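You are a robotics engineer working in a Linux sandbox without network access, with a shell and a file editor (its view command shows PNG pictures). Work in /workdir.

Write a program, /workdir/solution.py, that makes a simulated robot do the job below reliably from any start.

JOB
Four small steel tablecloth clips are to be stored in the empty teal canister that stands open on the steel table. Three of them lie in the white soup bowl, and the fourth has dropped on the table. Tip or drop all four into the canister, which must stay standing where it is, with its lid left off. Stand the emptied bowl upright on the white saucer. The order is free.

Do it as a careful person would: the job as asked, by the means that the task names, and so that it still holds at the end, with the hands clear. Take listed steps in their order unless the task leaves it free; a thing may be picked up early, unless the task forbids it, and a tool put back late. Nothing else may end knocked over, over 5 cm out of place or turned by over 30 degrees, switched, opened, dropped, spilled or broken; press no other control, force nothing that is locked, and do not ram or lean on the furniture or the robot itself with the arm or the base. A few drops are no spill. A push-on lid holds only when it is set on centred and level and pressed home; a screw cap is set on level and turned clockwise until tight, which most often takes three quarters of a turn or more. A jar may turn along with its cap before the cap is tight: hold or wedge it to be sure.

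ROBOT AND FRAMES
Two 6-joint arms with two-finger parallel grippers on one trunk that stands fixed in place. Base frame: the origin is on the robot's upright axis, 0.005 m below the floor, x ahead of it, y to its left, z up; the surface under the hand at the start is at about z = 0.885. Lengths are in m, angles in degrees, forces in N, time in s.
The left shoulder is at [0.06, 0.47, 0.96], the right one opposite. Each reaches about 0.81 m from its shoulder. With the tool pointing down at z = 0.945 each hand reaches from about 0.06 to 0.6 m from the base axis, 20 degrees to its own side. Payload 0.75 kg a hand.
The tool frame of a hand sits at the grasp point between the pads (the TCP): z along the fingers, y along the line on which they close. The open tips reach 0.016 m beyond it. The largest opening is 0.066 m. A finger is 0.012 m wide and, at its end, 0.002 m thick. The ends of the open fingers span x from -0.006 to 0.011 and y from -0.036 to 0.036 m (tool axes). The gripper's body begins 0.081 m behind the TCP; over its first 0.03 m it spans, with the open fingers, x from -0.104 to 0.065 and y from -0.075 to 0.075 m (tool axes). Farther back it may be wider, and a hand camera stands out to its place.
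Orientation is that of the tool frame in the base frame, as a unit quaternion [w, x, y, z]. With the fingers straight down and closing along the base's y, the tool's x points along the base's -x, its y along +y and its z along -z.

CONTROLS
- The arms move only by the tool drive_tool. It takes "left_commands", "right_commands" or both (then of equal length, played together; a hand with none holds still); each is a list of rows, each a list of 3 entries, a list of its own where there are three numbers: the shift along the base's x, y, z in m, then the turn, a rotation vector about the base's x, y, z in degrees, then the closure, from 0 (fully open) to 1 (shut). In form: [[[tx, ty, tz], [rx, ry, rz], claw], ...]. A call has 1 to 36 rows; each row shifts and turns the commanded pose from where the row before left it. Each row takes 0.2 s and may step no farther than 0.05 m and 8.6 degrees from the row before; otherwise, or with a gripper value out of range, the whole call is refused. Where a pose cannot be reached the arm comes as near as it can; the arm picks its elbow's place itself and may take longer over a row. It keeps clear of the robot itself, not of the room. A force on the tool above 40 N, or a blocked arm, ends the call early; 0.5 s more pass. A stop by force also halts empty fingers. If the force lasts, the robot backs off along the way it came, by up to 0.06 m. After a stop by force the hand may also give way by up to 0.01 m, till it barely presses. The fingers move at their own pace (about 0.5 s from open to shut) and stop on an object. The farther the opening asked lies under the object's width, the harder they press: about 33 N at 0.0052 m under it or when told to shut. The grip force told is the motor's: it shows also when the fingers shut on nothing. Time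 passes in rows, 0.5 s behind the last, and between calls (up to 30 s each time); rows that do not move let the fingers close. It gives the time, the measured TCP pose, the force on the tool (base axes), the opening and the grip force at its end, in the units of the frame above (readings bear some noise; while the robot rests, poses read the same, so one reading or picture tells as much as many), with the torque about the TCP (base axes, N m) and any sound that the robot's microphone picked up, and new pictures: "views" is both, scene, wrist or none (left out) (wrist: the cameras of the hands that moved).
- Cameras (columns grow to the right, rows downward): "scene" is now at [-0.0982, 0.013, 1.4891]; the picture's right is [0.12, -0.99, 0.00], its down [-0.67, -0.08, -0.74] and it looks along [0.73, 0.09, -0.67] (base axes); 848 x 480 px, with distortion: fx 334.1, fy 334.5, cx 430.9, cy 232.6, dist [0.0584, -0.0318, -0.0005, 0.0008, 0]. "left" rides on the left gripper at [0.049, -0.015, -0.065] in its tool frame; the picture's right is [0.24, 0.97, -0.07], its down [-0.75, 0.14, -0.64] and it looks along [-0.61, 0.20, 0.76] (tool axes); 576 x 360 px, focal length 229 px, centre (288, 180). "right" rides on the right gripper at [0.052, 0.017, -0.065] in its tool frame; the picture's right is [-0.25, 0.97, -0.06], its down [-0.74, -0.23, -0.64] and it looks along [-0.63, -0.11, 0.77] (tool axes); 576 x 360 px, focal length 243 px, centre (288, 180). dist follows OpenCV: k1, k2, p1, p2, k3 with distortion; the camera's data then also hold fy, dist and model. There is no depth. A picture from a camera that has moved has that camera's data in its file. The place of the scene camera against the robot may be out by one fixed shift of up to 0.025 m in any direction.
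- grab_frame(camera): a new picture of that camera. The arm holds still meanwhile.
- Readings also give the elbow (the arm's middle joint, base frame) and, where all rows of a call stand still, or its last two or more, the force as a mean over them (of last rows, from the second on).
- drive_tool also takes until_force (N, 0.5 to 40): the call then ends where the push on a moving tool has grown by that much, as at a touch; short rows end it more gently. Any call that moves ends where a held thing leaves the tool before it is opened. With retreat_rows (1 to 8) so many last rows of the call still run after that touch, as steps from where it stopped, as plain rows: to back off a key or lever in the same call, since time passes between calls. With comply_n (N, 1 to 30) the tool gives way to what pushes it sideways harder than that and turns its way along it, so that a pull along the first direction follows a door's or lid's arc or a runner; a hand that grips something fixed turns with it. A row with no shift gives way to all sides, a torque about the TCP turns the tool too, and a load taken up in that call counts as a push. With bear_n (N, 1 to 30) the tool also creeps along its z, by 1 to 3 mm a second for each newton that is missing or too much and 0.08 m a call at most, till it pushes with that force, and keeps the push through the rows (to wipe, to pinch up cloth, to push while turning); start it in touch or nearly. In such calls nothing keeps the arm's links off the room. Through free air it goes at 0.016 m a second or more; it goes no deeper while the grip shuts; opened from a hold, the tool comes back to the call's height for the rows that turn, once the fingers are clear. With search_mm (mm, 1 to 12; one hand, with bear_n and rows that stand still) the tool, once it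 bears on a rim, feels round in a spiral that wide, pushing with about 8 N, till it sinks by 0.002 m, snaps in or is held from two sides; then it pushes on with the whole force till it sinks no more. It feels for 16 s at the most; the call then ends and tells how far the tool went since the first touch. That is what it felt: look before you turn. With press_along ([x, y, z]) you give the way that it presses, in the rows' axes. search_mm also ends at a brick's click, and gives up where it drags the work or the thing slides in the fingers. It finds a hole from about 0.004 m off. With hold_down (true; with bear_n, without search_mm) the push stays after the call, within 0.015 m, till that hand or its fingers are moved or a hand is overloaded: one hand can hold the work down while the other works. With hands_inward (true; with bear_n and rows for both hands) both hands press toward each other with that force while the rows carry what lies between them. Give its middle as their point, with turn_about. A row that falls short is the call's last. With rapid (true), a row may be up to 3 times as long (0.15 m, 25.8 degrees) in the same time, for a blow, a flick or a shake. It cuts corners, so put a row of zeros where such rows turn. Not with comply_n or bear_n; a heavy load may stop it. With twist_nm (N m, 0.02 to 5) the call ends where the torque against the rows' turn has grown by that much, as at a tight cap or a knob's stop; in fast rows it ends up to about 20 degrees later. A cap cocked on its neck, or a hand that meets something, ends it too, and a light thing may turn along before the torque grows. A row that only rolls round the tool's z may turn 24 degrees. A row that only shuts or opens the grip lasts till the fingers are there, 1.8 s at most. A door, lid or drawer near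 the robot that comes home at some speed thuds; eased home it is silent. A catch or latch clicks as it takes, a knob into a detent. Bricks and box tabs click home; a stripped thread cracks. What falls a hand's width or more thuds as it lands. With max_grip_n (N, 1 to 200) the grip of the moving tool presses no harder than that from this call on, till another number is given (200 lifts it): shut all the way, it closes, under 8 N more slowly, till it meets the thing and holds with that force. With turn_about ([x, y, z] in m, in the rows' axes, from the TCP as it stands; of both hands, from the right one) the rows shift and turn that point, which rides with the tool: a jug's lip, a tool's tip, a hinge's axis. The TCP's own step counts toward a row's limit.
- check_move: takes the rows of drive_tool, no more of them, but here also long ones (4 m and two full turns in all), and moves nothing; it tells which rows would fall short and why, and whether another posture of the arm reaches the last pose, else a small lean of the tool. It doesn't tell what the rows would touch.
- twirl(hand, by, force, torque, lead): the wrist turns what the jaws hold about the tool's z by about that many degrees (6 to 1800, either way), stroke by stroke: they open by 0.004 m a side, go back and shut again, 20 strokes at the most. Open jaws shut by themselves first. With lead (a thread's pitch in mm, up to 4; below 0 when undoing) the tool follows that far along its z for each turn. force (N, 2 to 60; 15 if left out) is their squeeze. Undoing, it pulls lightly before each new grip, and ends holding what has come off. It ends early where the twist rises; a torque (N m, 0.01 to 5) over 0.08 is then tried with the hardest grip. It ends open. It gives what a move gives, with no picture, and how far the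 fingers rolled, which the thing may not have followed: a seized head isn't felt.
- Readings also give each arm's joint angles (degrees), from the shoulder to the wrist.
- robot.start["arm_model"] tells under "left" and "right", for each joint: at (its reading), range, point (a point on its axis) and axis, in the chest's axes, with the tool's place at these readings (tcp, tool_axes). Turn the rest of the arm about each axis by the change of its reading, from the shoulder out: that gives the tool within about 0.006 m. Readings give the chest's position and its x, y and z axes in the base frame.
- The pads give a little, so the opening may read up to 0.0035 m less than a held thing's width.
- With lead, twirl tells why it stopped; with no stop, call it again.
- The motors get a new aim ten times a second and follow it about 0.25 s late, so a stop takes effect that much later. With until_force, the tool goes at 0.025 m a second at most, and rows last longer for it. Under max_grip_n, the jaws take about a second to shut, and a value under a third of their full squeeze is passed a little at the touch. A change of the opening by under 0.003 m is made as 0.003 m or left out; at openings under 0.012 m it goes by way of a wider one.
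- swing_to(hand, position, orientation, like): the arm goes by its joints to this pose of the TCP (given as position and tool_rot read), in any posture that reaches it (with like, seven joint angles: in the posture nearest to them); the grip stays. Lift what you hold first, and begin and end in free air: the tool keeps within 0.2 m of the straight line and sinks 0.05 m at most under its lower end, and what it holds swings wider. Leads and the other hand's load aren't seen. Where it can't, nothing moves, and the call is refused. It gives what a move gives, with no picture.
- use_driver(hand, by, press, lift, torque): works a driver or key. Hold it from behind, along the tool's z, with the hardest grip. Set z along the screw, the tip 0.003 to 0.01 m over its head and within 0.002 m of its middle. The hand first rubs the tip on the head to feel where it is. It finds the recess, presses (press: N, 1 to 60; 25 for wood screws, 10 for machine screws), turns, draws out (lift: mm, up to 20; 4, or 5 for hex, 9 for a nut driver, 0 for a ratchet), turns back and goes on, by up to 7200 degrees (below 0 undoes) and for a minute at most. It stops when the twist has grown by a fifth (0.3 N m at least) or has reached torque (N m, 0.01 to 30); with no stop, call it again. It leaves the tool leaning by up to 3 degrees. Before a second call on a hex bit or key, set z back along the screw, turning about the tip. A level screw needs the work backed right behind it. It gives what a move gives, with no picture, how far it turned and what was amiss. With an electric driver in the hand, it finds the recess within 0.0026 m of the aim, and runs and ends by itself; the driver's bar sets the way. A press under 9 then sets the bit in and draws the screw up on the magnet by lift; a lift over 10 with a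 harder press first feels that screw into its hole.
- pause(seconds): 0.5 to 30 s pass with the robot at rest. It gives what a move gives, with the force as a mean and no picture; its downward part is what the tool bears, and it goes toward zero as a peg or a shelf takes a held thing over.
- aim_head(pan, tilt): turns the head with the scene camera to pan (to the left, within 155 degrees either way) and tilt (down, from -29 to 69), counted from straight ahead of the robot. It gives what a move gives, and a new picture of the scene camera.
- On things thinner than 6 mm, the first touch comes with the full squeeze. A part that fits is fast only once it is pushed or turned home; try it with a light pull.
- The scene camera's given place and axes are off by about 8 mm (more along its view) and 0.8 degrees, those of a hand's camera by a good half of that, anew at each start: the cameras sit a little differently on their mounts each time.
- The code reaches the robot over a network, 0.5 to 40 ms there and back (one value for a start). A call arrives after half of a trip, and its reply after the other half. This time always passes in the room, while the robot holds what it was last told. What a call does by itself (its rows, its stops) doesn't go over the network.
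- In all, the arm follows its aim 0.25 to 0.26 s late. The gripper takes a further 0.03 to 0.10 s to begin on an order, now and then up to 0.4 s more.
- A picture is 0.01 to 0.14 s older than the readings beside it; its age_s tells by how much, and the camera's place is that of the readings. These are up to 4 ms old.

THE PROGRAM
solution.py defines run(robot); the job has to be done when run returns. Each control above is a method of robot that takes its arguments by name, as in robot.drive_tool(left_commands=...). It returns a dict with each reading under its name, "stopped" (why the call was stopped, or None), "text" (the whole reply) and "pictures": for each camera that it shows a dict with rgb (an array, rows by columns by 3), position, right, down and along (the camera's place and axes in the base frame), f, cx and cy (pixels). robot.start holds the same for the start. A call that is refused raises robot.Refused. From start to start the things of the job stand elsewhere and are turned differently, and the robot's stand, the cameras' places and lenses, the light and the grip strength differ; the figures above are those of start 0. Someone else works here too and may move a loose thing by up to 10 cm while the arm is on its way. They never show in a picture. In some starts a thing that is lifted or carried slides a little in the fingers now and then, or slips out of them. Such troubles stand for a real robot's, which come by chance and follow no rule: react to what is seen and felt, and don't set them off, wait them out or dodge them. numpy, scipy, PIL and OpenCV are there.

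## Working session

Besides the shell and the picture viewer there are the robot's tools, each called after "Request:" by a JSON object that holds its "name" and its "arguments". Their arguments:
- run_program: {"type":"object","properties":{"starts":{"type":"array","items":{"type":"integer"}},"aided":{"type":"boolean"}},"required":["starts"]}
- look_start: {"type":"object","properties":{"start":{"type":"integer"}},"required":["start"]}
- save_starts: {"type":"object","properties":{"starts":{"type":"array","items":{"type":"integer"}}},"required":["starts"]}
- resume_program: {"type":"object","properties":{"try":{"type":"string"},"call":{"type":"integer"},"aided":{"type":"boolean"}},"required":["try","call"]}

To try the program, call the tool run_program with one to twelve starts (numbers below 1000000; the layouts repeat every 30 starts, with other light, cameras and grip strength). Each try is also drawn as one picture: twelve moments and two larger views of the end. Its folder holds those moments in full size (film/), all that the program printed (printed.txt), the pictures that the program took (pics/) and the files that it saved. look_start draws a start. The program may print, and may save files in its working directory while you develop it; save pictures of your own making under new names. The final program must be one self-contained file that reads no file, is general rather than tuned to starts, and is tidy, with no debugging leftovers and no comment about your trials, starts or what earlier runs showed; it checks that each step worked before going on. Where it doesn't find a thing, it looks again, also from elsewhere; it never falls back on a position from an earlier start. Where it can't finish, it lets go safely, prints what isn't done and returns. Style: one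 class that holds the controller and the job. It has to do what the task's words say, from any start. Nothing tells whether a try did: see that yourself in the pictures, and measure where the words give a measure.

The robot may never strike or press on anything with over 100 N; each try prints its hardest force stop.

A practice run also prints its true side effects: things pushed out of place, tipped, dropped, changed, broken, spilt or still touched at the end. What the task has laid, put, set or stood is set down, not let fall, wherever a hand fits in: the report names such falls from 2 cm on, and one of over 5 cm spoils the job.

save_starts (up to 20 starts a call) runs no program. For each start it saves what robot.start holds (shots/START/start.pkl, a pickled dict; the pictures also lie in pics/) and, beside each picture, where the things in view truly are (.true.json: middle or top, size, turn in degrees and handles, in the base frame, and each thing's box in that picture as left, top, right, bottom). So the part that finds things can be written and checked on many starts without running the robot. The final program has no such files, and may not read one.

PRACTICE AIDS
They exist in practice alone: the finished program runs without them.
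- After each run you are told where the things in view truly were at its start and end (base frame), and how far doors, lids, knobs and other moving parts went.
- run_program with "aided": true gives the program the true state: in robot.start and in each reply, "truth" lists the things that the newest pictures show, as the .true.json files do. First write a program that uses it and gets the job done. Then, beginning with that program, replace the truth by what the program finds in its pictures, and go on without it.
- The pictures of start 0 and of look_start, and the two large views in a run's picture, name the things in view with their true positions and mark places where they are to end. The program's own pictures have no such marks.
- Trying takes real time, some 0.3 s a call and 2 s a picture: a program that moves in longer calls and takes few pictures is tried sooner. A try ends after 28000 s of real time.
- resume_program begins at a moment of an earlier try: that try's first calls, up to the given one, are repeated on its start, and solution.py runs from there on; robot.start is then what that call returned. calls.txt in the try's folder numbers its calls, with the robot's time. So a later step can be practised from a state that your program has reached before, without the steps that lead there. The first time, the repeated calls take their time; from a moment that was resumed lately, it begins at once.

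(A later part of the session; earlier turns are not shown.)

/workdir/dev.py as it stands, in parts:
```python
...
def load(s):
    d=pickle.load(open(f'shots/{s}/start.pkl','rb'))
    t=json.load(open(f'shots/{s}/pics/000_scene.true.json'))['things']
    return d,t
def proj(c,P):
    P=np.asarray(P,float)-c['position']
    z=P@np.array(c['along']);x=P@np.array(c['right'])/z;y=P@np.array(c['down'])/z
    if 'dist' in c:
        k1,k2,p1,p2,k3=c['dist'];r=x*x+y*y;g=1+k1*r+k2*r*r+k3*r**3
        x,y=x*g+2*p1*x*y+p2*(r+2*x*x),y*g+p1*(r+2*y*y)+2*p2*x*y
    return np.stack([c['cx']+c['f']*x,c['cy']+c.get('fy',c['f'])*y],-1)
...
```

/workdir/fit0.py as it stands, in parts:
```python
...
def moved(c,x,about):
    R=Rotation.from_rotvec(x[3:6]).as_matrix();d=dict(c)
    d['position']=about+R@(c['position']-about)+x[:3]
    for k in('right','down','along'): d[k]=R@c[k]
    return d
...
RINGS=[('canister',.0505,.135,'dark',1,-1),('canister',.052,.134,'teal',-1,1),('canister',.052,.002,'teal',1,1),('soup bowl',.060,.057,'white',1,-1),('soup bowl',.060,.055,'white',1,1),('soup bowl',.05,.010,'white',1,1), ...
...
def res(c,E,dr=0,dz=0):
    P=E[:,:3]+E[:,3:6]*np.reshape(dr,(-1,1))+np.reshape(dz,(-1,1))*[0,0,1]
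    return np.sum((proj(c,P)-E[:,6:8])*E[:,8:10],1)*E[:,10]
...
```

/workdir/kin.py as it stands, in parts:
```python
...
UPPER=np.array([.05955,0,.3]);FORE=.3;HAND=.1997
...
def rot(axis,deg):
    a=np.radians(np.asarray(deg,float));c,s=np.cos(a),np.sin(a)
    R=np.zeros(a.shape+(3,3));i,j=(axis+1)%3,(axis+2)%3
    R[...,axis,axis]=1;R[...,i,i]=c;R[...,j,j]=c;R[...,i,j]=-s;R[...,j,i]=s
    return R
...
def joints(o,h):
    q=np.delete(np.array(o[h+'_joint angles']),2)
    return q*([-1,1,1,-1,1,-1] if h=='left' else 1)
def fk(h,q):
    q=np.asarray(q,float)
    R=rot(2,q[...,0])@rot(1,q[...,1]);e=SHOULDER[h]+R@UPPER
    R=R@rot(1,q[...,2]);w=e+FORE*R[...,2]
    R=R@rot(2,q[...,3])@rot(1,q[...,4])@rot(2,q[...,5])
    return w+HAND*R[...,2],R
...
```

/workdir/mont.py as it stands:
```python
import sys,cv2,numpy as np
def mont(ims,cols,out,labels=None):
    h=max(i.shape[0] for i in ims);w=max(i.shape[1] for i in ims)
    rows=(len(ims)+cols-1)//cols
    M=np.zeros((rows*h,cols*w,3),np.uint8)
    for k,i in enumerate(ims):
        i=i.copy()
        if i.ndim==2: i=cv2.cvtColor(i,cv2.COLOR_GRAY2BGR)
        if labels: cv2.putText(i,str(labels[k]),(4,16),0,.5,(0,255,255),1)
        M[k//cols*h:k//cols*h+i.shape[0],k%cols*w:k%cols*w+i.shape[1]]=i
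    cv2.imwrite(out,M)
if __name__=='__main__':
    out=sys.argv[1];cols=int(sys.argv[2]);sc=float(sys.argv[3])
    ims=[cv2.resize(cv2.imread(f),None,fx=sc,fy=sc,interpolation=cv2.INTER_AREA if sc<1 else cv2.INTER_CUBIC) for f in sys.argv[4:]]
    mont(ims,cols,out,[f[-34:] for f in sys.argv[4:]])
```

View /workdir/v/a.png

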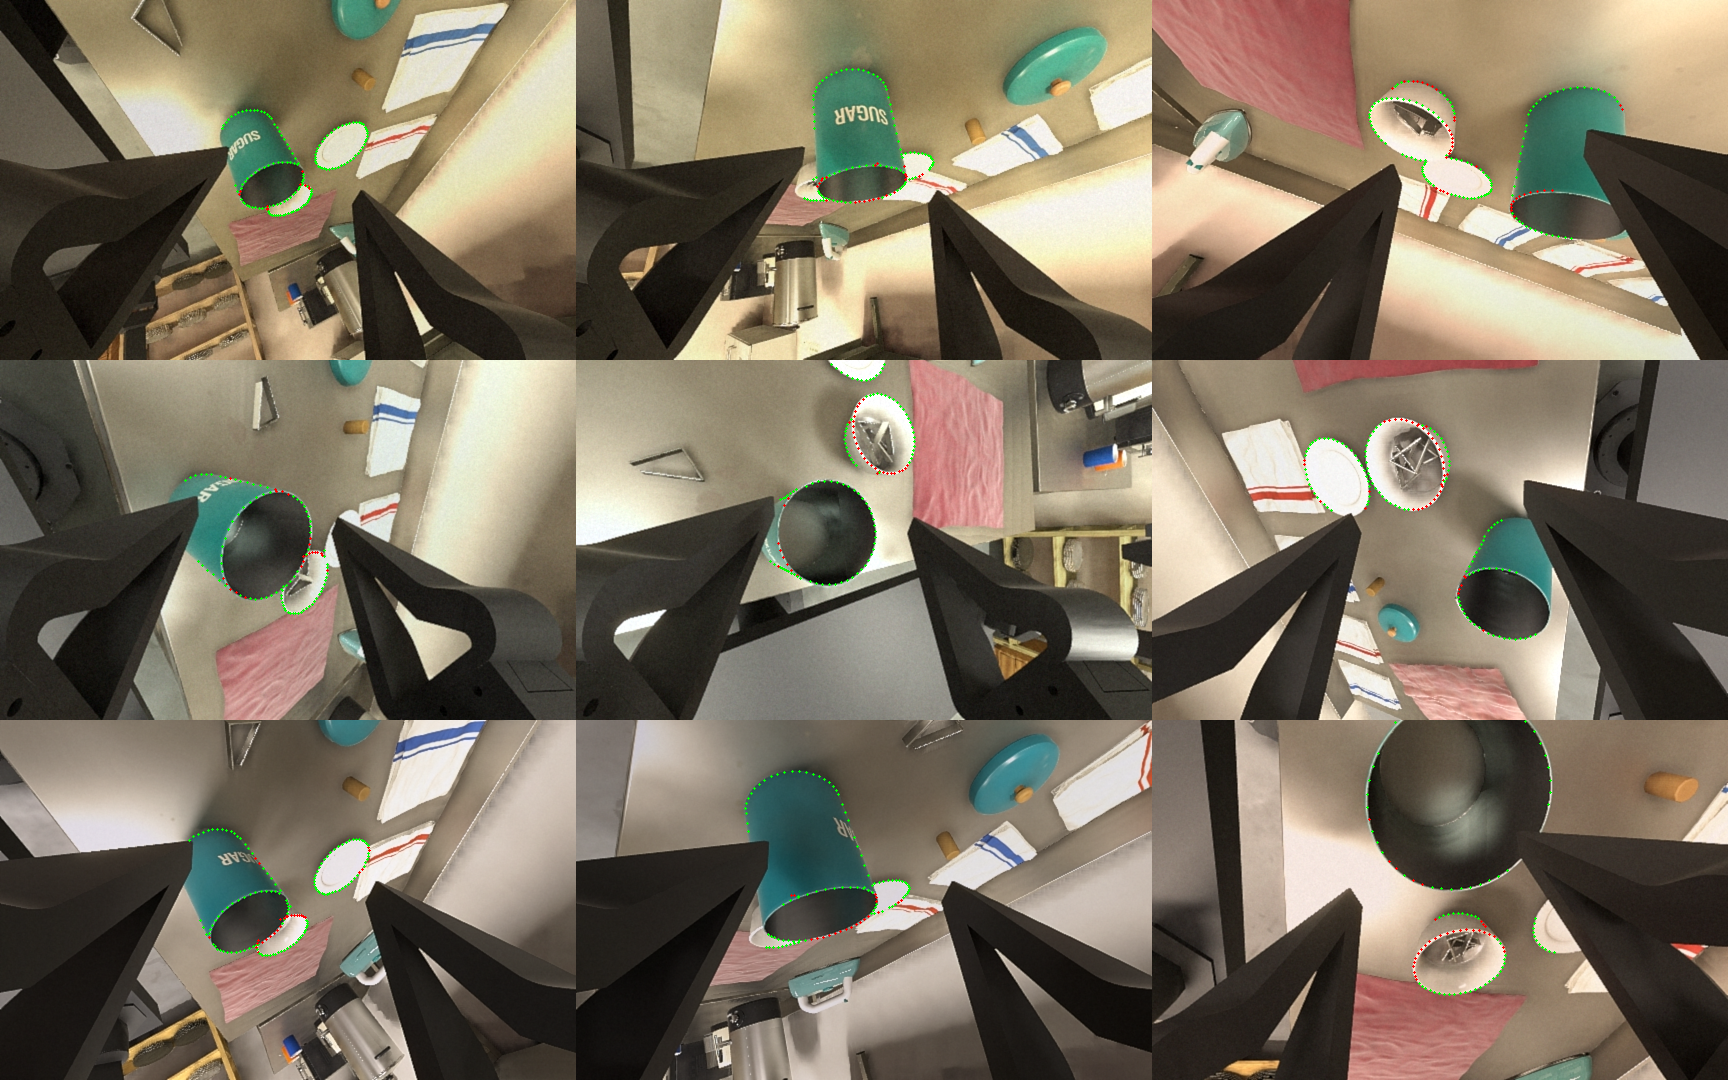

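```bash
cd /workdir && cat > fit1.py <<'E'
from fit0 import *
import scipy.sparse as sp
np.set_printoptions(linewidth=200,suppress=True)
D=pickle.load(open('cal.pkl','rb'));D=[d for d in D if d['sc']>60];n=len(RINGS);K=2*n+4
def one(d,sh,x):
    E=d['E'];i=E[:,11].astype(int);a=np.arctan2(E[:,4],E[:,3]);b=(i==3)|(i==4)
    s=(.02,.015) if d['kind']=='scene' else (.008,.06)
    return np.r_[res(moved(d['c'],x,d['about']),E,sh[i]+b*(sh[-4]*np.cos(2*a)+sh[-3]*np.sin(2*a)+sh[-2]*np.cos(a)+sh[-1]*np.sin(a)),sh[n+i]),x[:3]/s[0]*.3,x[3:]/s[1]*.3]
def f(v): return np.concatenate([v[:K]/.002*.5]+[one(d,v[:K],v[K+6*k:K+6*k+6]) for k,d in enumerate(D)])
v=np.r_[np.zeros(K),np.concatenate([d['x'] for d in D])]
S=sp.lil_matrix((len(f(v)),len(v)));S[:,:K]=1;r=K
for k,d in enumerate(D): m=len(d['E'])+6;S[r:r+m,K+6*k:K+6*k+6]=1;r+=m
v=least_squares(f,v,jac_sparsity=S,loss='soft_l1',f_scale=.3,x_scale='jac',max_nfev=30).x
for i,R in enumerate(RINGS): print(R,round(R[1]+v[i],4),round((R[2] or 0)+v[n+i],4))
print(v[K-4:K]*1000)
X=v[K:].reshape(-1,6)
sc=np.array([x for x,d in zip(X,D) if d['kind']=='scene']);print('scene',sc.mean(0)*1000,sc.std(0)*1000)
for x,d in zip(X,D):
    d['x']=x
    if d['kind']!='scene' and d['s']!=11: print(d['s'],d['kind'][0],int(d['sc']),np.round(d['q']).astype(int),np.round(x[:3]*1000).astype(int),np.round(np.degrees(x[3:]),1),'tool',np.round(d['R'].T@x[:3]*1000).astype(int),np.round(np.degrees(d['R'].T@x[3:]),1))
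pickle.dump(D,open('cal2.pkl','wb'))
E
time python3 fit1.py
```

```text
('canister', 0.0505, 0.135, 'dark', 1, -1) 0.0514 0.1336
('canister', 0.052, 0.134, 'teal', -1, 1) 0.0509 0.1337
('canister', 0.052, 0.002, 'teal', 1, 1) 0.0521 0.0013
('soup bowl', 0.06, 0.057, 'white', 1, -1) 0.0618 0.0553
('soup bowl', 0.06, 0.055, 'white', 1, 1) 0.0617 0.054
('soup bowl', 0.05, 0.01, 'white', 1, 1) 0.0516 0.0128
('saucer', 0.072, 0.015, 'white', 1, -1) 0.0715 0.0149
('saucer', 0.072, 0.013, 'white', 1, 1) 0.0717 0.0138
('canister', 0.052, None, 'teal', 1, 0) 0.0523 -0.0014
[-0.16854461 -0.03327484 -0.0677466   0.26570539]
scene [ 4.8154025   2.5494653  15.59088826 -1.74376226  7.00458244 -1.80680864] [12.53605879  9.50003564  7.0326319   6.24111446  9.19620751  7.29968136]
3 l 146 [-53   5  71  12  74  54] [-1 -4 10] [-2.2 -1.2 -0.6] tool [-6  5 -8] [-1.8 -1.9 -0.2]
3 l 134 [-43   7  70 -15  84  20] [ 0 -1  6] [-2.1 -1.6  1.1] tool [-3 -1 -5] [-0.8 -2.7 -0.4]
3 l 120 [-66  11  60   7  91 -26] [-5 -4  6] [-2.8 -1.1  0. ] tool [ 0 -6 -6] [ 1.4 -2.6 -0.5]
3 l 114 [-24  36  40 -36 100  73] [ 6 -1  1] [-1.2 -1.3  1.7] tool [ 0  5 -2] [-2.2 -0.9 -0.4]
3 l 98 [-56  30  46   2  88   9] [-2 -3  6] [-2.5 -1.4  0.1] tool [-4 -3 -5] [-0.2 -2.9 -0.2]
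3 l 126 [-58  31  41  15  68 132] [-6 -8 11] [-2.1 -1.1 -0.4] tool [ 2 13 -8] [-1.9  1.5 -0.4]
3 l 121 [-71   5  83   7  51 -94] [-11  -4   7] [-2.8 -0.7  0.1] tool [11 -5 -7] [ 2.9  0.1 -0.5]
3 l 98 [-58  12  72   4  71   2] [-4 -2  7] [-2.5 -1.4  0. ] tool [-3 -4 -6] [ 0.  -2.9 -0.3]
3 l 94 [-67  12  77  24  67  -7] [-6 -4  7] [-2.7 -0.8 -1.1] tool [-4 -4 -8] [ 0.6 -3.  -0.2]
3 l 125 [-53  23  48  -4  93  11] [-1 -3  6] [-2.5 -1.4  0.5] tool [-4 -3 -5] [-0.3 -2.8 -0.4]
3 l 126 [-52  31  43   0  87  36] [ 0 -4  6] [-2.4 -1.4  0.3] tool [-5  1 -5] [-1.4 -2.3 -0.4]
3 l 110 [-58  22  64 -12  63 -61] [-6 -3  6] [-2.5 -1.4  0.9] tool [ 6 -5 -4] [ 2.5 -1.5 -0.4]
3 r 104 [ 41  17  62 -16  96 -63] [10  5 -1] [-2.9 -1.6  0.1] tool [ -3 -10   3] [ 1.1  3.1 -0.5]
3 r 88 [ 37 -12 104  13  68  26] [  7  -3 -10] [-2.3 -2.   1.1] tool [-4 -7  9] [ 2.2 -1.1 -2.1]
3 r 121 [ 25   8  62   2 104 -59] [ 9  0 -6] [-2.7 -0.7 -0.2] tool [ 0 -9  7] [ 1.   2.6 -0. ]
3 r 112 [ 50  -5  83 -13  96   2] [11 -4  0] [-1.4 -2.1  0.3] tool [ -4 -11   2] [ 2.5 -0.5 -0.5]
3 r 120 [ 65  -6  94 -24  88  35] [11 -2  3] [-0.5 -2.7  0.9] tool [-9 -7  2] [ 1.5 -2.3 -0.8]
3 r 120 [42 -6 94 15 66 68] [  3  -1 -10] [-2.2 -2.3  0.7] tool [-4 -4  9] [ 0.9 -2.4 -2. ]
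3 r 120 [  13   -5   99   26   58 -122] [ 4  7 -6] [-3.6 -0.2  1.4] tool [-2 -3 10] [-2.3  1.7 -2.6]
3 r 112 [ 58  20  59 -21  82 150] [ 1  2 -4] [-1.5 -3.2  0.2] tool [ 1 -2  4] [-3.2 -1.1 -1.1]
3 r 77 [ 38  14  71  -6  91 -39] [10  1 -3] [-2.7 -1.5  0.7] tool [-3 -9  4] [ 2.1  2.2 -0.9]
3 r 123 [58  6 78 -9 82 86] [ 6 -2 -4] [-1.3 -2.8  0.5] tool [-6  0  5] [-0.3 -2.9 -1.2]
3 r 111 [ 18   8  68  10 100 -65] [ 8  1 -7] [-3.3 -0.4  0. ] tool [ 0 -7  8] [ 0.7  3.3 -0.2]
3 r 89 [ 33  11  60   0 109 -27] [ 8 -2 -5] [-2.4 -1.4 -0.2] tool [-2 -8  5] [2.5 1.4 0.3]
8 l 86 [-80  28  52  43 102  27] [-7  1 -1] [-0.4  3.4 -1.2] tool [ 1 -6 -3] [ 2.9 -1.7  1.4]
8 l 115 [ -86   23   53   29   79 -144] [-8  1  3] [ 0.2  2.6 -1.2] tool [ 3  4 -7] [-2.3  1.6  0.2]
8 l 83 [ -76   17   46    2   89 -112] [-6  1 10] [-0.9  2.2 -1.6] tool [  6   0 -11] [-0.7  2.7  0.3]
8 l 146 [-62 -11  91  17  74  44] [-8  5  7] [-1.6  2.3 -1.3] tool [  2  -4 -11] [ 1.8 -2.5 -0.2]
8 l 133 [-48 -11  92 -14  81  15] [-5  4 13] [-2.8  1.5 -0.5] tool [  1  -4 -13] [ 2.6 -1.8 -0.2]
8 l 132 [-78  -4  79  11  90 -37] [-11   2   7] [-1.1  2.4 -1.2] tool [ 7 -5 -9] [2.6 1.2 0.3]
8 l 118 [-22  10  79 -36  89  82] [ 6  9 13] [-4.1  0.2  0.5] tool [  1   3 -16] [-0.9 -4.   0.2]
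8 l 117 [-63   9  78   4  78   2] [-6  3  8] [-2.   2.3 -0.4] tool [  3  -4 -10] [ 2.9 -0.9 -0.4]
8 l 101 [-65   9  74  22  59 120] [-5  5  5] [-1.2  2.3 -0.7] tool [-1 -2 -8] [-1.5 -1.9 -1.1]
8 l 107 [-30  24  53 -30  89 115] [ 6  8 14] [-3.5  0.9 -0.6] tool [  4   4 -16] [-2.3 -2.8  0.2]
8 l 70 [-50  19  65 -35  76 -87] [ 2  4 15] [-2.6  0.8  0.3] tool [  5  -3 -14] [ 1.7  2.2 -0.1]
8 l 98 [ -84   -8   97   18   52 -111] [-9  6  6] [-0.4  2.3 -0.2] tool [  5   3 -11] [-0.5  1.8 -1.3]
8 r 122 [ 77   9  70 -18  86 110] [12 -5 -6] [-3.  -1.5  2.3] tool [-11  -1   9] [ 1.  -1.9 -3.4]
8 r 125 [59 -6 92  5 71 72] [ 11  -2 -10] [-2.9 -1.7  2.7] tool [-11  -3  10] [ 2.2 -1.  -3.5]
8 r 109 [ 50   4  69 -11 102 -37] [ 6  6 -6] [-2.3 -0.3  2.5] tool [-7 -4  7] [ 0.6  1.7 -2.9]
8 r 82 [ 50 -10  95   4  80  13] [10  2 -7] [-2.3 -1.3  2.9] tool [-8 -5  9] [ 1.9  0.7 -3.3]
8 r 110 [ 60   4  68 -23 106 -32] [ 7  7 -6] [-2.8 -0.2  2.2] tool [-9 -4  7] [ 0.8  1.8 -2.9]
8 r 72 [ 34  10  66  12 106 -31] [ 5  4 -7] [-1.1 -0.5  2.9] tool [-6 -5  7] [ 0.7  1.4 -2.7]
8 r 70 [  39   -3   97    6   48 -129] [ -3   7 -10] [-3.2 -0.9  3. ] tool [-7  0 10] [-1.7 -0.4 -4.1]
8 r 88 [52  8 72  5 96 31] [11  1 -8] [-2.3 -0.8  2.9] tool [-10  -4   8] [ 2.4  0.5 -2.9]
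8 r 123 [ 45   0  76 -12  89 -66] [ 3  8 -6] [-2.8 -0.3  2.5] tool [-7 -4  7] [-0.4  1.8 -3.3]
8 r 67 [ 34  14  68  27 103   7] [  7   4 -10] [-1.6 -0.9  3. ] tool [-9 -4  7] [ 2.2  1.3 -2.5]
8 r 68 [ 42  14  58   3 111 -25] [ 6  5 -7] [-1.5 -0.3  2.7] tool [-7 -4  7] [ 0.9  1.5 -2.6]
real	0m8.260s
user	0m11.560s
sys	0m0.216s
```

```bash
cd /workdir && cat > fit2.py <<'E'
from fit0 import *
np.set_printoptions(linewidth=200,suppress=True)
D=pickle.load(open('cal2.pkl','rb'))
def grav(h,q):
    # gravity torque shape per joint
    def U(q):
        R=rot(2,q[0])@rot(1,q[1]);e=R@UPPER;R=R@rot(1,q[2]);w=e+FORE*R[:,2];R=R@rot(2,q[3])@rot(1,q[4])@rot(2,q[5])
        return 9.81*(.8*e[2]*.7+.75*(e[2]*.4+w[2]*.6)+.8*(w+R@[-.01,0,.09])[2])
    return np.array([(U(q+np.eye(6)[j]*.01)-U(q))/np.radians(.01) for j in range(6)])*-1
G=[[d for d in D if d['s']==s and d['kind']==h and d['sc']>80] for s in(3,8,11) for h in('left','right')]
for g in G:
    for d in g: d['g']=grav(d['kind'],d['q'])
def r1(g,v,k):
    out=[]
    for d in g:
        p0,R0=fk(d['kind'],d['q']);p,R=fk(d['kind'],d['q']+v[:6]+k*d['g'])
        out.append(np.r_[(d['x'][:3]-(p-p0+R0@v[6:9]/1000))*1000,(np.degrees(d['x'][3:]-Rotation.from_matrix(R@R0.T).as_rotvec())-R0@v[9:12])*4])
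    return np.array(out)
for kk in(0,1):
    f=lambda v:np.concatenate([np.r_[r1(g,v[6+12*i:18+12*i],v[:6]*kk).ravel(),v[6+12*i:18+12*i]/np.array([2,2,2,3,3,3,3,3,3,.3,.3,.3])] for i,g in enumerate(G)]+[v[:6]/2])
    v=least_squares(f,np.zeros(78)).x;print('k',v[:6].round(2))
    for i,g in enumerate(G):
        w=v[6+12*i:18+12*i];print(g[0]['s'],g[0]['kind'],len(g),w.round(1),'rms',(r1(g,w,v[:6]*kk).std(0)/[1,1,1,4,4,4]).round(1))
E
python3 fit2.py; python3 -c "
from dev import *
log=pickle.load(open('runs/004_start11/log.pkl','rb'))
ims=[];lab=[]
for i in (41,42,44,46,48,50,52,55):
    o=log[i];ims.append(o['pictures']['right']['rgb'][...,::-1]);lab.append(o['tag'])
ims.append(log[33]['pictures']['left']['rgb'][...,::-1]);lab.append('clip')
mont(ims,3,'v/a.png',lab)
ims=[];lab=[]
for i in (42,44,46,48,50,55):
    o=log[i];c=o['pictures']['scene'];p=proj(c,o['right_position']).astype(int);ims.append(cv2.resize(c['rgb'][p[1]-70:p[1]+110,p[0]-110:p[0]+100,::-1],None,fx=2.5,fy=2.5,interpolation=cv2.INTER_CUBIC));lab.append(o['tag'])
mont(ims,3,'v/b.png',lab)
"
```

```text
k [0. 0. 0. 0. 0. 0.]
3 left 12 [-0.7 -0.4  0.8  0.3 -2.9 -1.1  3.9  1.6 -5.6  0.2 -0.3 -0. ] rms [0.7 0.7 1.  0.1 0.1 0.1]
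3 right 11 [ 1.2  0.6 -0.8 -3.5  0.3  0.4 -2.  -4.8  6.1 -0.5  0.  -0. ] rms [0.7 0.9 0.9 0.2 0.1 0.1]
8 left 11 [  1.1  -0.2   0.7  -3.5  -1.    1.5   3.8  -0.4 -12.7  -0.   -0.3   0. ] rms [0.6 0.7 1.  0.1 0.1 0.1]
8 right 7 [ 0.2  1.1 -0.5 -1.5  0.9 -2.9 -7.9 -1.4  3.3  0.2 -0.2 -0. ] rms [0.8 0.7 0.9 0.1 0.1 0. ]
11 left 12 [ 0.1  0.2  0.1  0.3  0.1 -0.5 -6.2  2.7 -2.4  0.4 -0.1 -0. ] rms [0.7 0.5 0.6 0.1 0.1 0.1]
11 right 11 [ 0.3 -0.2  0.3  0.  -1.2  1.  -1.9  2.5 -1.6 -0.1 -0.2  0. ] rms [0.4 0.9 1.  0.1 0.2 0. ]
k [ 0.    0.05  0.26  0.14 -0.34  0.45]
3 left 12 [-0.7 -0.9 -0.2  0.3 -2.8 -1.   3.8  1.6 -5.3  0.2 -0.3 -0. ] rms [0.7 0.8 0.7 0.1 0.1 0.1]
3 right 11 [ 1.3  0.3 -1.7 -3.5  0.3  0.4 -2.  -4.7  6.4 -0.5  0.  -0. ] rms [0.6 0.8 0.9 0.2 0.1 0.1]
8 left 11 [  1.1  -0.5  -0.3  -3.4  -0.9   1.4   3.7  -0.4 -12.4  -0.1  -0.2   0. ] rms [0.6 0.7 0.8 0.1 0.1 0.1]
8 right 7 [ 0.2  0.8 -1.5 -1.6  0.9 -2.9 -8.  -1.3  3.4  0.2 -0.1 -0. ] rms [0.8 0.7 0.9 0.1 0.1 0. ]
11 left 12 [ 0.1 -0.2 -0.9  0.3  0.2 -0.5 -6.3  2.7 -2.1  0.4 -0.1 -0. ] rms [0.6 0.4 0.5 0.1 0.1 0.1]
11 right 11 [ 0.3 -0.5 -0.6 -0.  -1.1  1.  -2.1  2.4 -1.3 -0.1 -0.2  0. ] rms [0.3 0.9 0.8 0.2 0.1 0. ]
```

View /workdir/v/a.png

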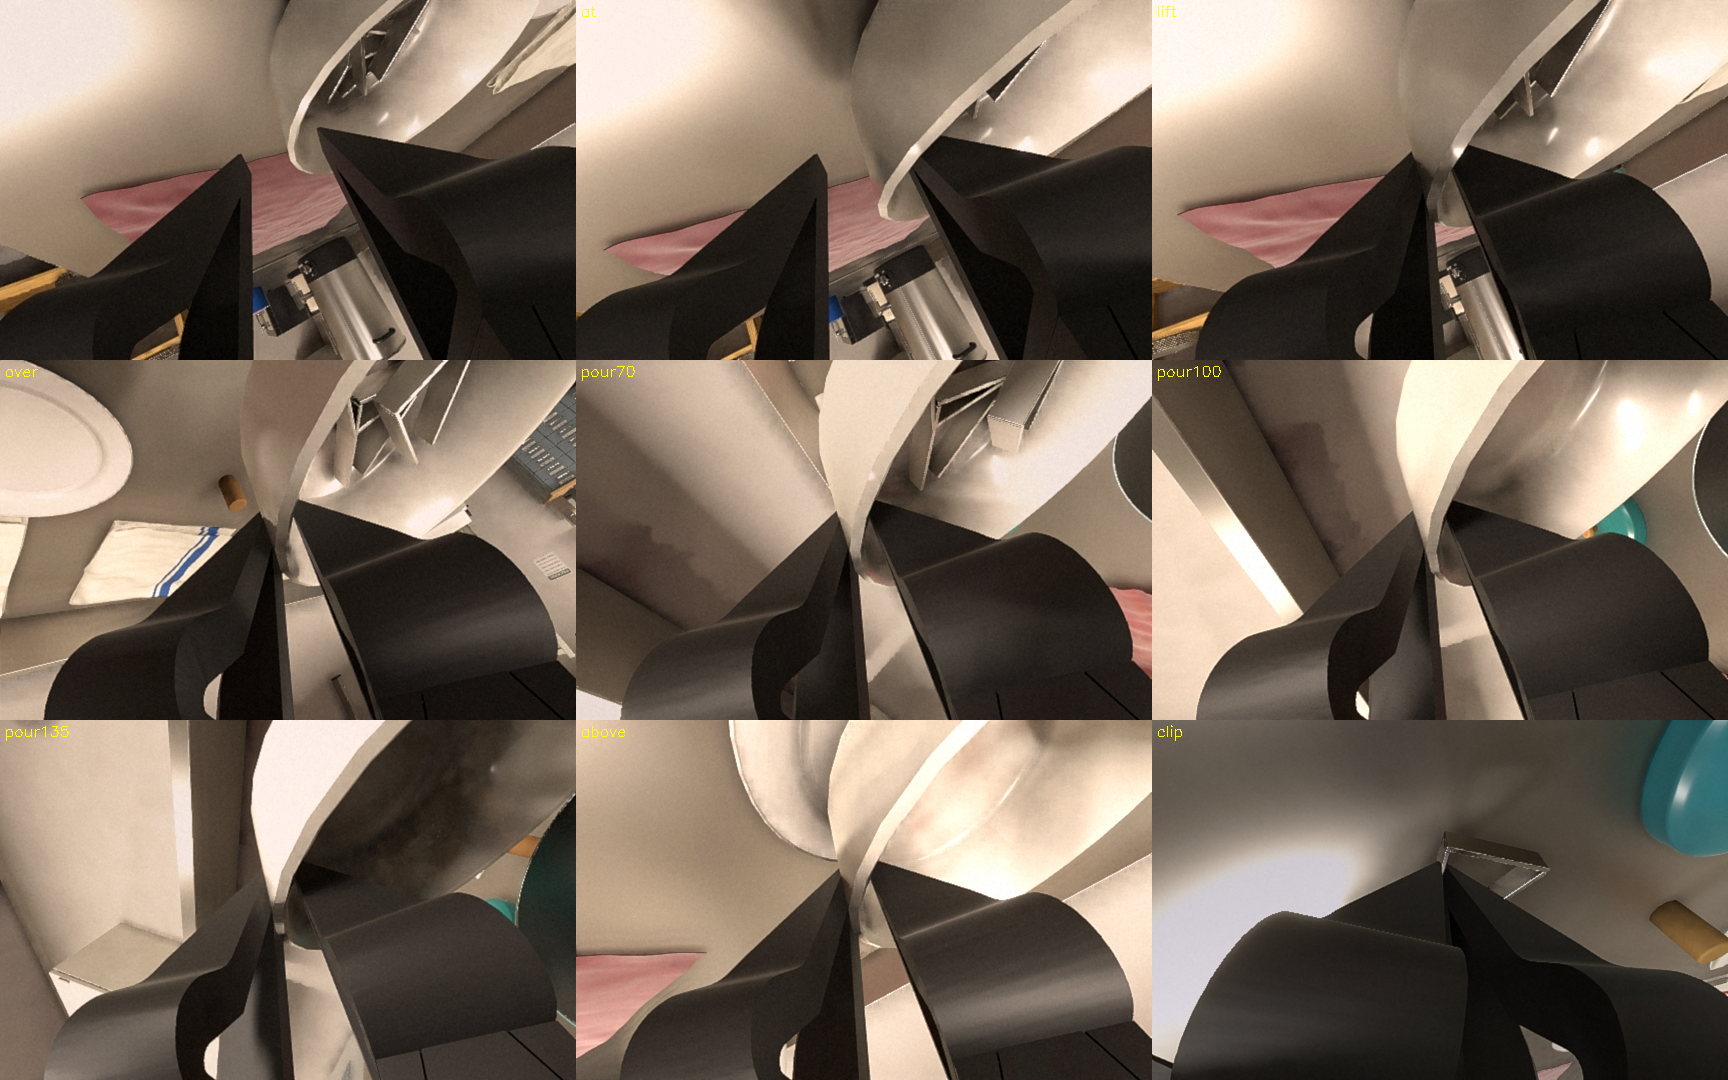

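View /workdir/v/b.png

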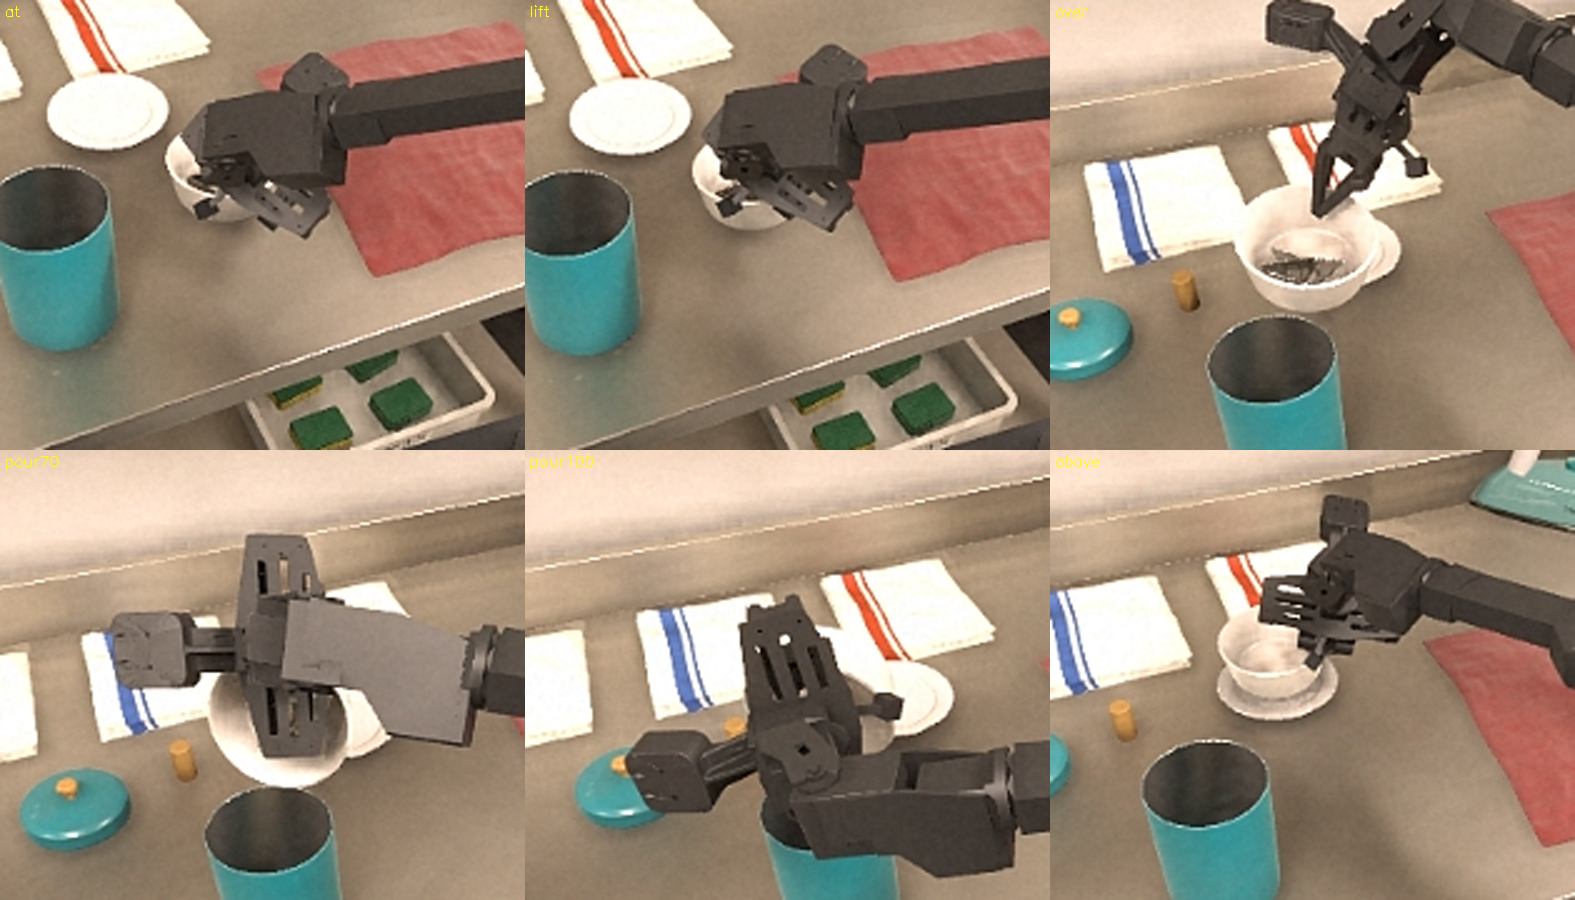

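```bash
cd /workdir && cat > fit3.py <<'E'
from fit0 import *
np.set_printoptions(linewidth=200,suppress=True)
def grav(q,m):
    def U(q):
        R=rot(2,q[0])@rot(1,q[1]);e=R@UPPER;R=R@rot(1,q[2]);w=e+FORE*R[:,2];R=R@rot(2,q[3])@rot(1,q[4])@rot(2,q[5])
        return 9.81*(.85*e[2]+.45*w[2]+.75*(w+R@[-.01,0,.09])[2]+m[0]*(w+R@m[1])[2])
    return np.array([(U(q+np.eye(6)[j]*.01)-U(q))/np.radians(.01) for j in range(6)])*-1
rows=[]
for s in(3,8,11):
    log=pickle.load(open(f'runs/004_start{s}/log.pkl','rb'))
    for i,o in enumerate(log):
        if i==0 or 31<=i<=39 or i>55 or (s==3 and i>46) or i in(42,43,44,47,48): continue
        rows.append((joints(o,o['h']),o['qcmd'],o['qcmd']-o['q0'],i>44,s))
for mass in(.2,.3,.4):
  print(mass)
  G=np.array([grav(r[0],(mass*r[3],[0,.055,.21])) for r in rows]);E=np.array([r[0]-r[1] for r in rows]);Dq=np.array([r[2] for r in rows]);L=np.array([r[3] for r in rows])
  for j in range(6):
    k=np.abs(Dq[:,j])>4;sg=-np.sign(Dq[k,j]);A=np.c_[G[k,j],sg*np.abs(G[k,j]),sg]
    c=np.linalg.lstsq(A,E[k,j],rcond=None)[0];r=E[k,j]-A@c;print(j,c.round(3),'rms',r[~L[k]].std().round(2),'loaded',r[L[k]].round(1)[:12])
# in-hand pose
for s in(3,8,11):
    log=pickle.load(open(f'runs/004_start{s}/log.pkl','rb'))
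    off={3:[1.2,.6,-.8,-3.5,.3,.4],8:[.2,1.1,-.5,-1.5,.9,-2.9],11:[.3,-.2,.3,0,-1.2,1.]}[s]
    for i in (42,43,46,49,51,52,55):
        o=log[i];b=[t for t in o.get('truth',[]) if 'bowl' in t['name']]
        if b and (s!=3 or i<47):
            p,R=fk('right',joints(o,'right')+off);print(s,o['tag'],(R.T@(b[0]['centre']-p)*1000).round(),b[0]['tilt'],end=' | ')
    print()
E
python3 fit3.py; python3 -c "
from dev import *
for s in (9,17,10):
    d,t=load(s);c=d['pictures']['scene'];print(c['position'],c['along'],c['f'],c['cy'])
"; python3 mont.py v/a.png 2 .8 shots/{17,10}/pics/000_scene.png
```

```text
0.2
0 [0.    0.    0.235] rms 0.21 loaded [-0.2 -0.4 -0.7 -0.6 -0.1 -0.4  0.1  0.  -0.2  0.1]
1 [ 0.233 -0.059  1.187] rms 0.34 loaded [ 0.9  0.7  1.2  0.2 -0.1 -0.4  2.3  1.1  0.6  1.   1.1  1.5]
2 [-0.014 -0.649  2.72 ] rms 0.35 loaded [ 1.  -1.3  0.2 -1.1 -0.4 -1.7 -4.2 -3.6  0.9 -0.1 -0.9 -0.7]
3 [ 1.144 -0.005  0.164] rms 0.22 loaded [-0.4  0.2  0.6 -0.  -0.1 -0.2  0.1  0.7  1.  -1.  -0.6 -0.3]
4 [ 0.592  0.858 -0.007] rms 0.29 loaded [-1.1 -0.8  0.9 -0.5 -0.6 -0.4 -0.4  0.1  0.1 -1.2  0.2  0.7]
5 [ 4.042 -2.186  0.337] rms 0.27 loaded [-0.7 -0.3 -0.9 -0.5 -0.5 -0.1 -1.1 -0.8 -0.5  0.2  1.3  1.1]
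0.3
0 [0.    0.    0.235] rms 0.21 loaded [-0.2 -0.4 -0.7 -0.6 -0.1 -0.4  0.1  0.  -0.2  0.1]
1 [ 0.229 -0.063  1.221] rms 0.34 loaded [ 0.9  0.6  1.1  0.1 -0.2 -0.5  2.2  1.   0.5  0.9  1.   1.3]
2 [-0.017 -0.482  2.132] rms 0.35 loaded [ 1.1 -1.2  0.3 -1.1 -0.5 -1.7 -4.1 -3.6  1.  -0.1 -0.9 -0.7]
3 [ 1.132 -0.189  0.192] rms 0.22 loaded [-0.3  0.2  0.6 -0.  -0.1 -0.2  0.1  0.7  1.  -0.9 -0.6 -0.3]
4 [ 0.495  0.882 -0.015] rms 0.29 loaded [-1.1 -0.9  0.9 -0.5 -0.5 -0.3 -0.3  0.1 -0.  -1.2  0.2  0.7]
5 [ 4.912 -0.568  0.318] rms 0.27 loaded [-0.5 -0.1 -0.8 -0.3 -0.3  0.  -0.9 -0.6 -0.4  0.3  1.5  1.2]
0.4
0 [0.    0.    0.235] rms 0.21 loaded [-0.2 -0.4 -0.7 -0.6 -0.1 -0.4  0.1  0.  -0.2  0.1]
1 [ 0.226 -0.063  1.233] rms 0.34 loaded [ 0.8  0.5  1.   0.  -0.3 -0.5  2.   1.   0.4  0.8  0.9  1.2]
2 [-0.021 -0.373  1.744] rms 0.34 loaded [ 1.2 -1.2  0.3 -1.1 -0.5 -1.7 -4.1 -3.6  1.  -0.1 -0.9 -0.7]
3 [ 1.127 -0.33   0.214] rms 0.22 loaded [-0.3  0.2  0.6 -0.  -0.1 -0.2  0.1  0.7  1.  -0.9 -0.6 -0.3]
4 [ 0.401  0.879 -0.016] rms 0.3 loaded [-1.1 -0.9  0.9 -0.5 -0.5 -0.3 -0.2  0.  -0.1 -1.2  0.2  0.8]
5 [4.763 0.264 0.301] rms 0.26 loaded [-0.4 -0.1 -0.7 -0.2 -0.3  0.1 -0.7 -0.4 -0.3  0.4  1.5  1.1]
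3 at [14. 45. 33.] 0 | 3 shut [18. 48. 28.] 2 | 3 over [19. 48. 34.] 9 | 
8 at [11. 58. 23.] 0 | 8 shut [14. 50. 21.] 0 | 8 over [16. 48. 25.] 7 | 8 pour85 [19. 43. 26.] 90 | 8 pour115 [20. 44. 28.] 120 | 8 pour135 [19. 44. 30.] 140 | 8 above [13. 52. 19.] 4 | 
11 at [ 9. 55. 28.] 0 | 11 shut [13. 47. 24.] 0 | 11 over [18. 46. 31.] 10 | 11 pour85 [15. 46. 28.] 88 | 11 pour115 [14. 46. 28.] 117 | 11 pour135 [12. 47. 28.] 133 | 11 above [12. 46. 28.] 6 | 
[-0.0959  0.0209  1.4951] [ 0.762   0.143  -0.6316] 350.5 244.1
[-0.0981  0.0408  1.5016] [ 0.7582  0.2841 -0.5868] 364.3 238.0
[-0.0912 -0.0136  1.5022] [ 0.8075 -0.0952 -0.5821] 322.2 239.8
```

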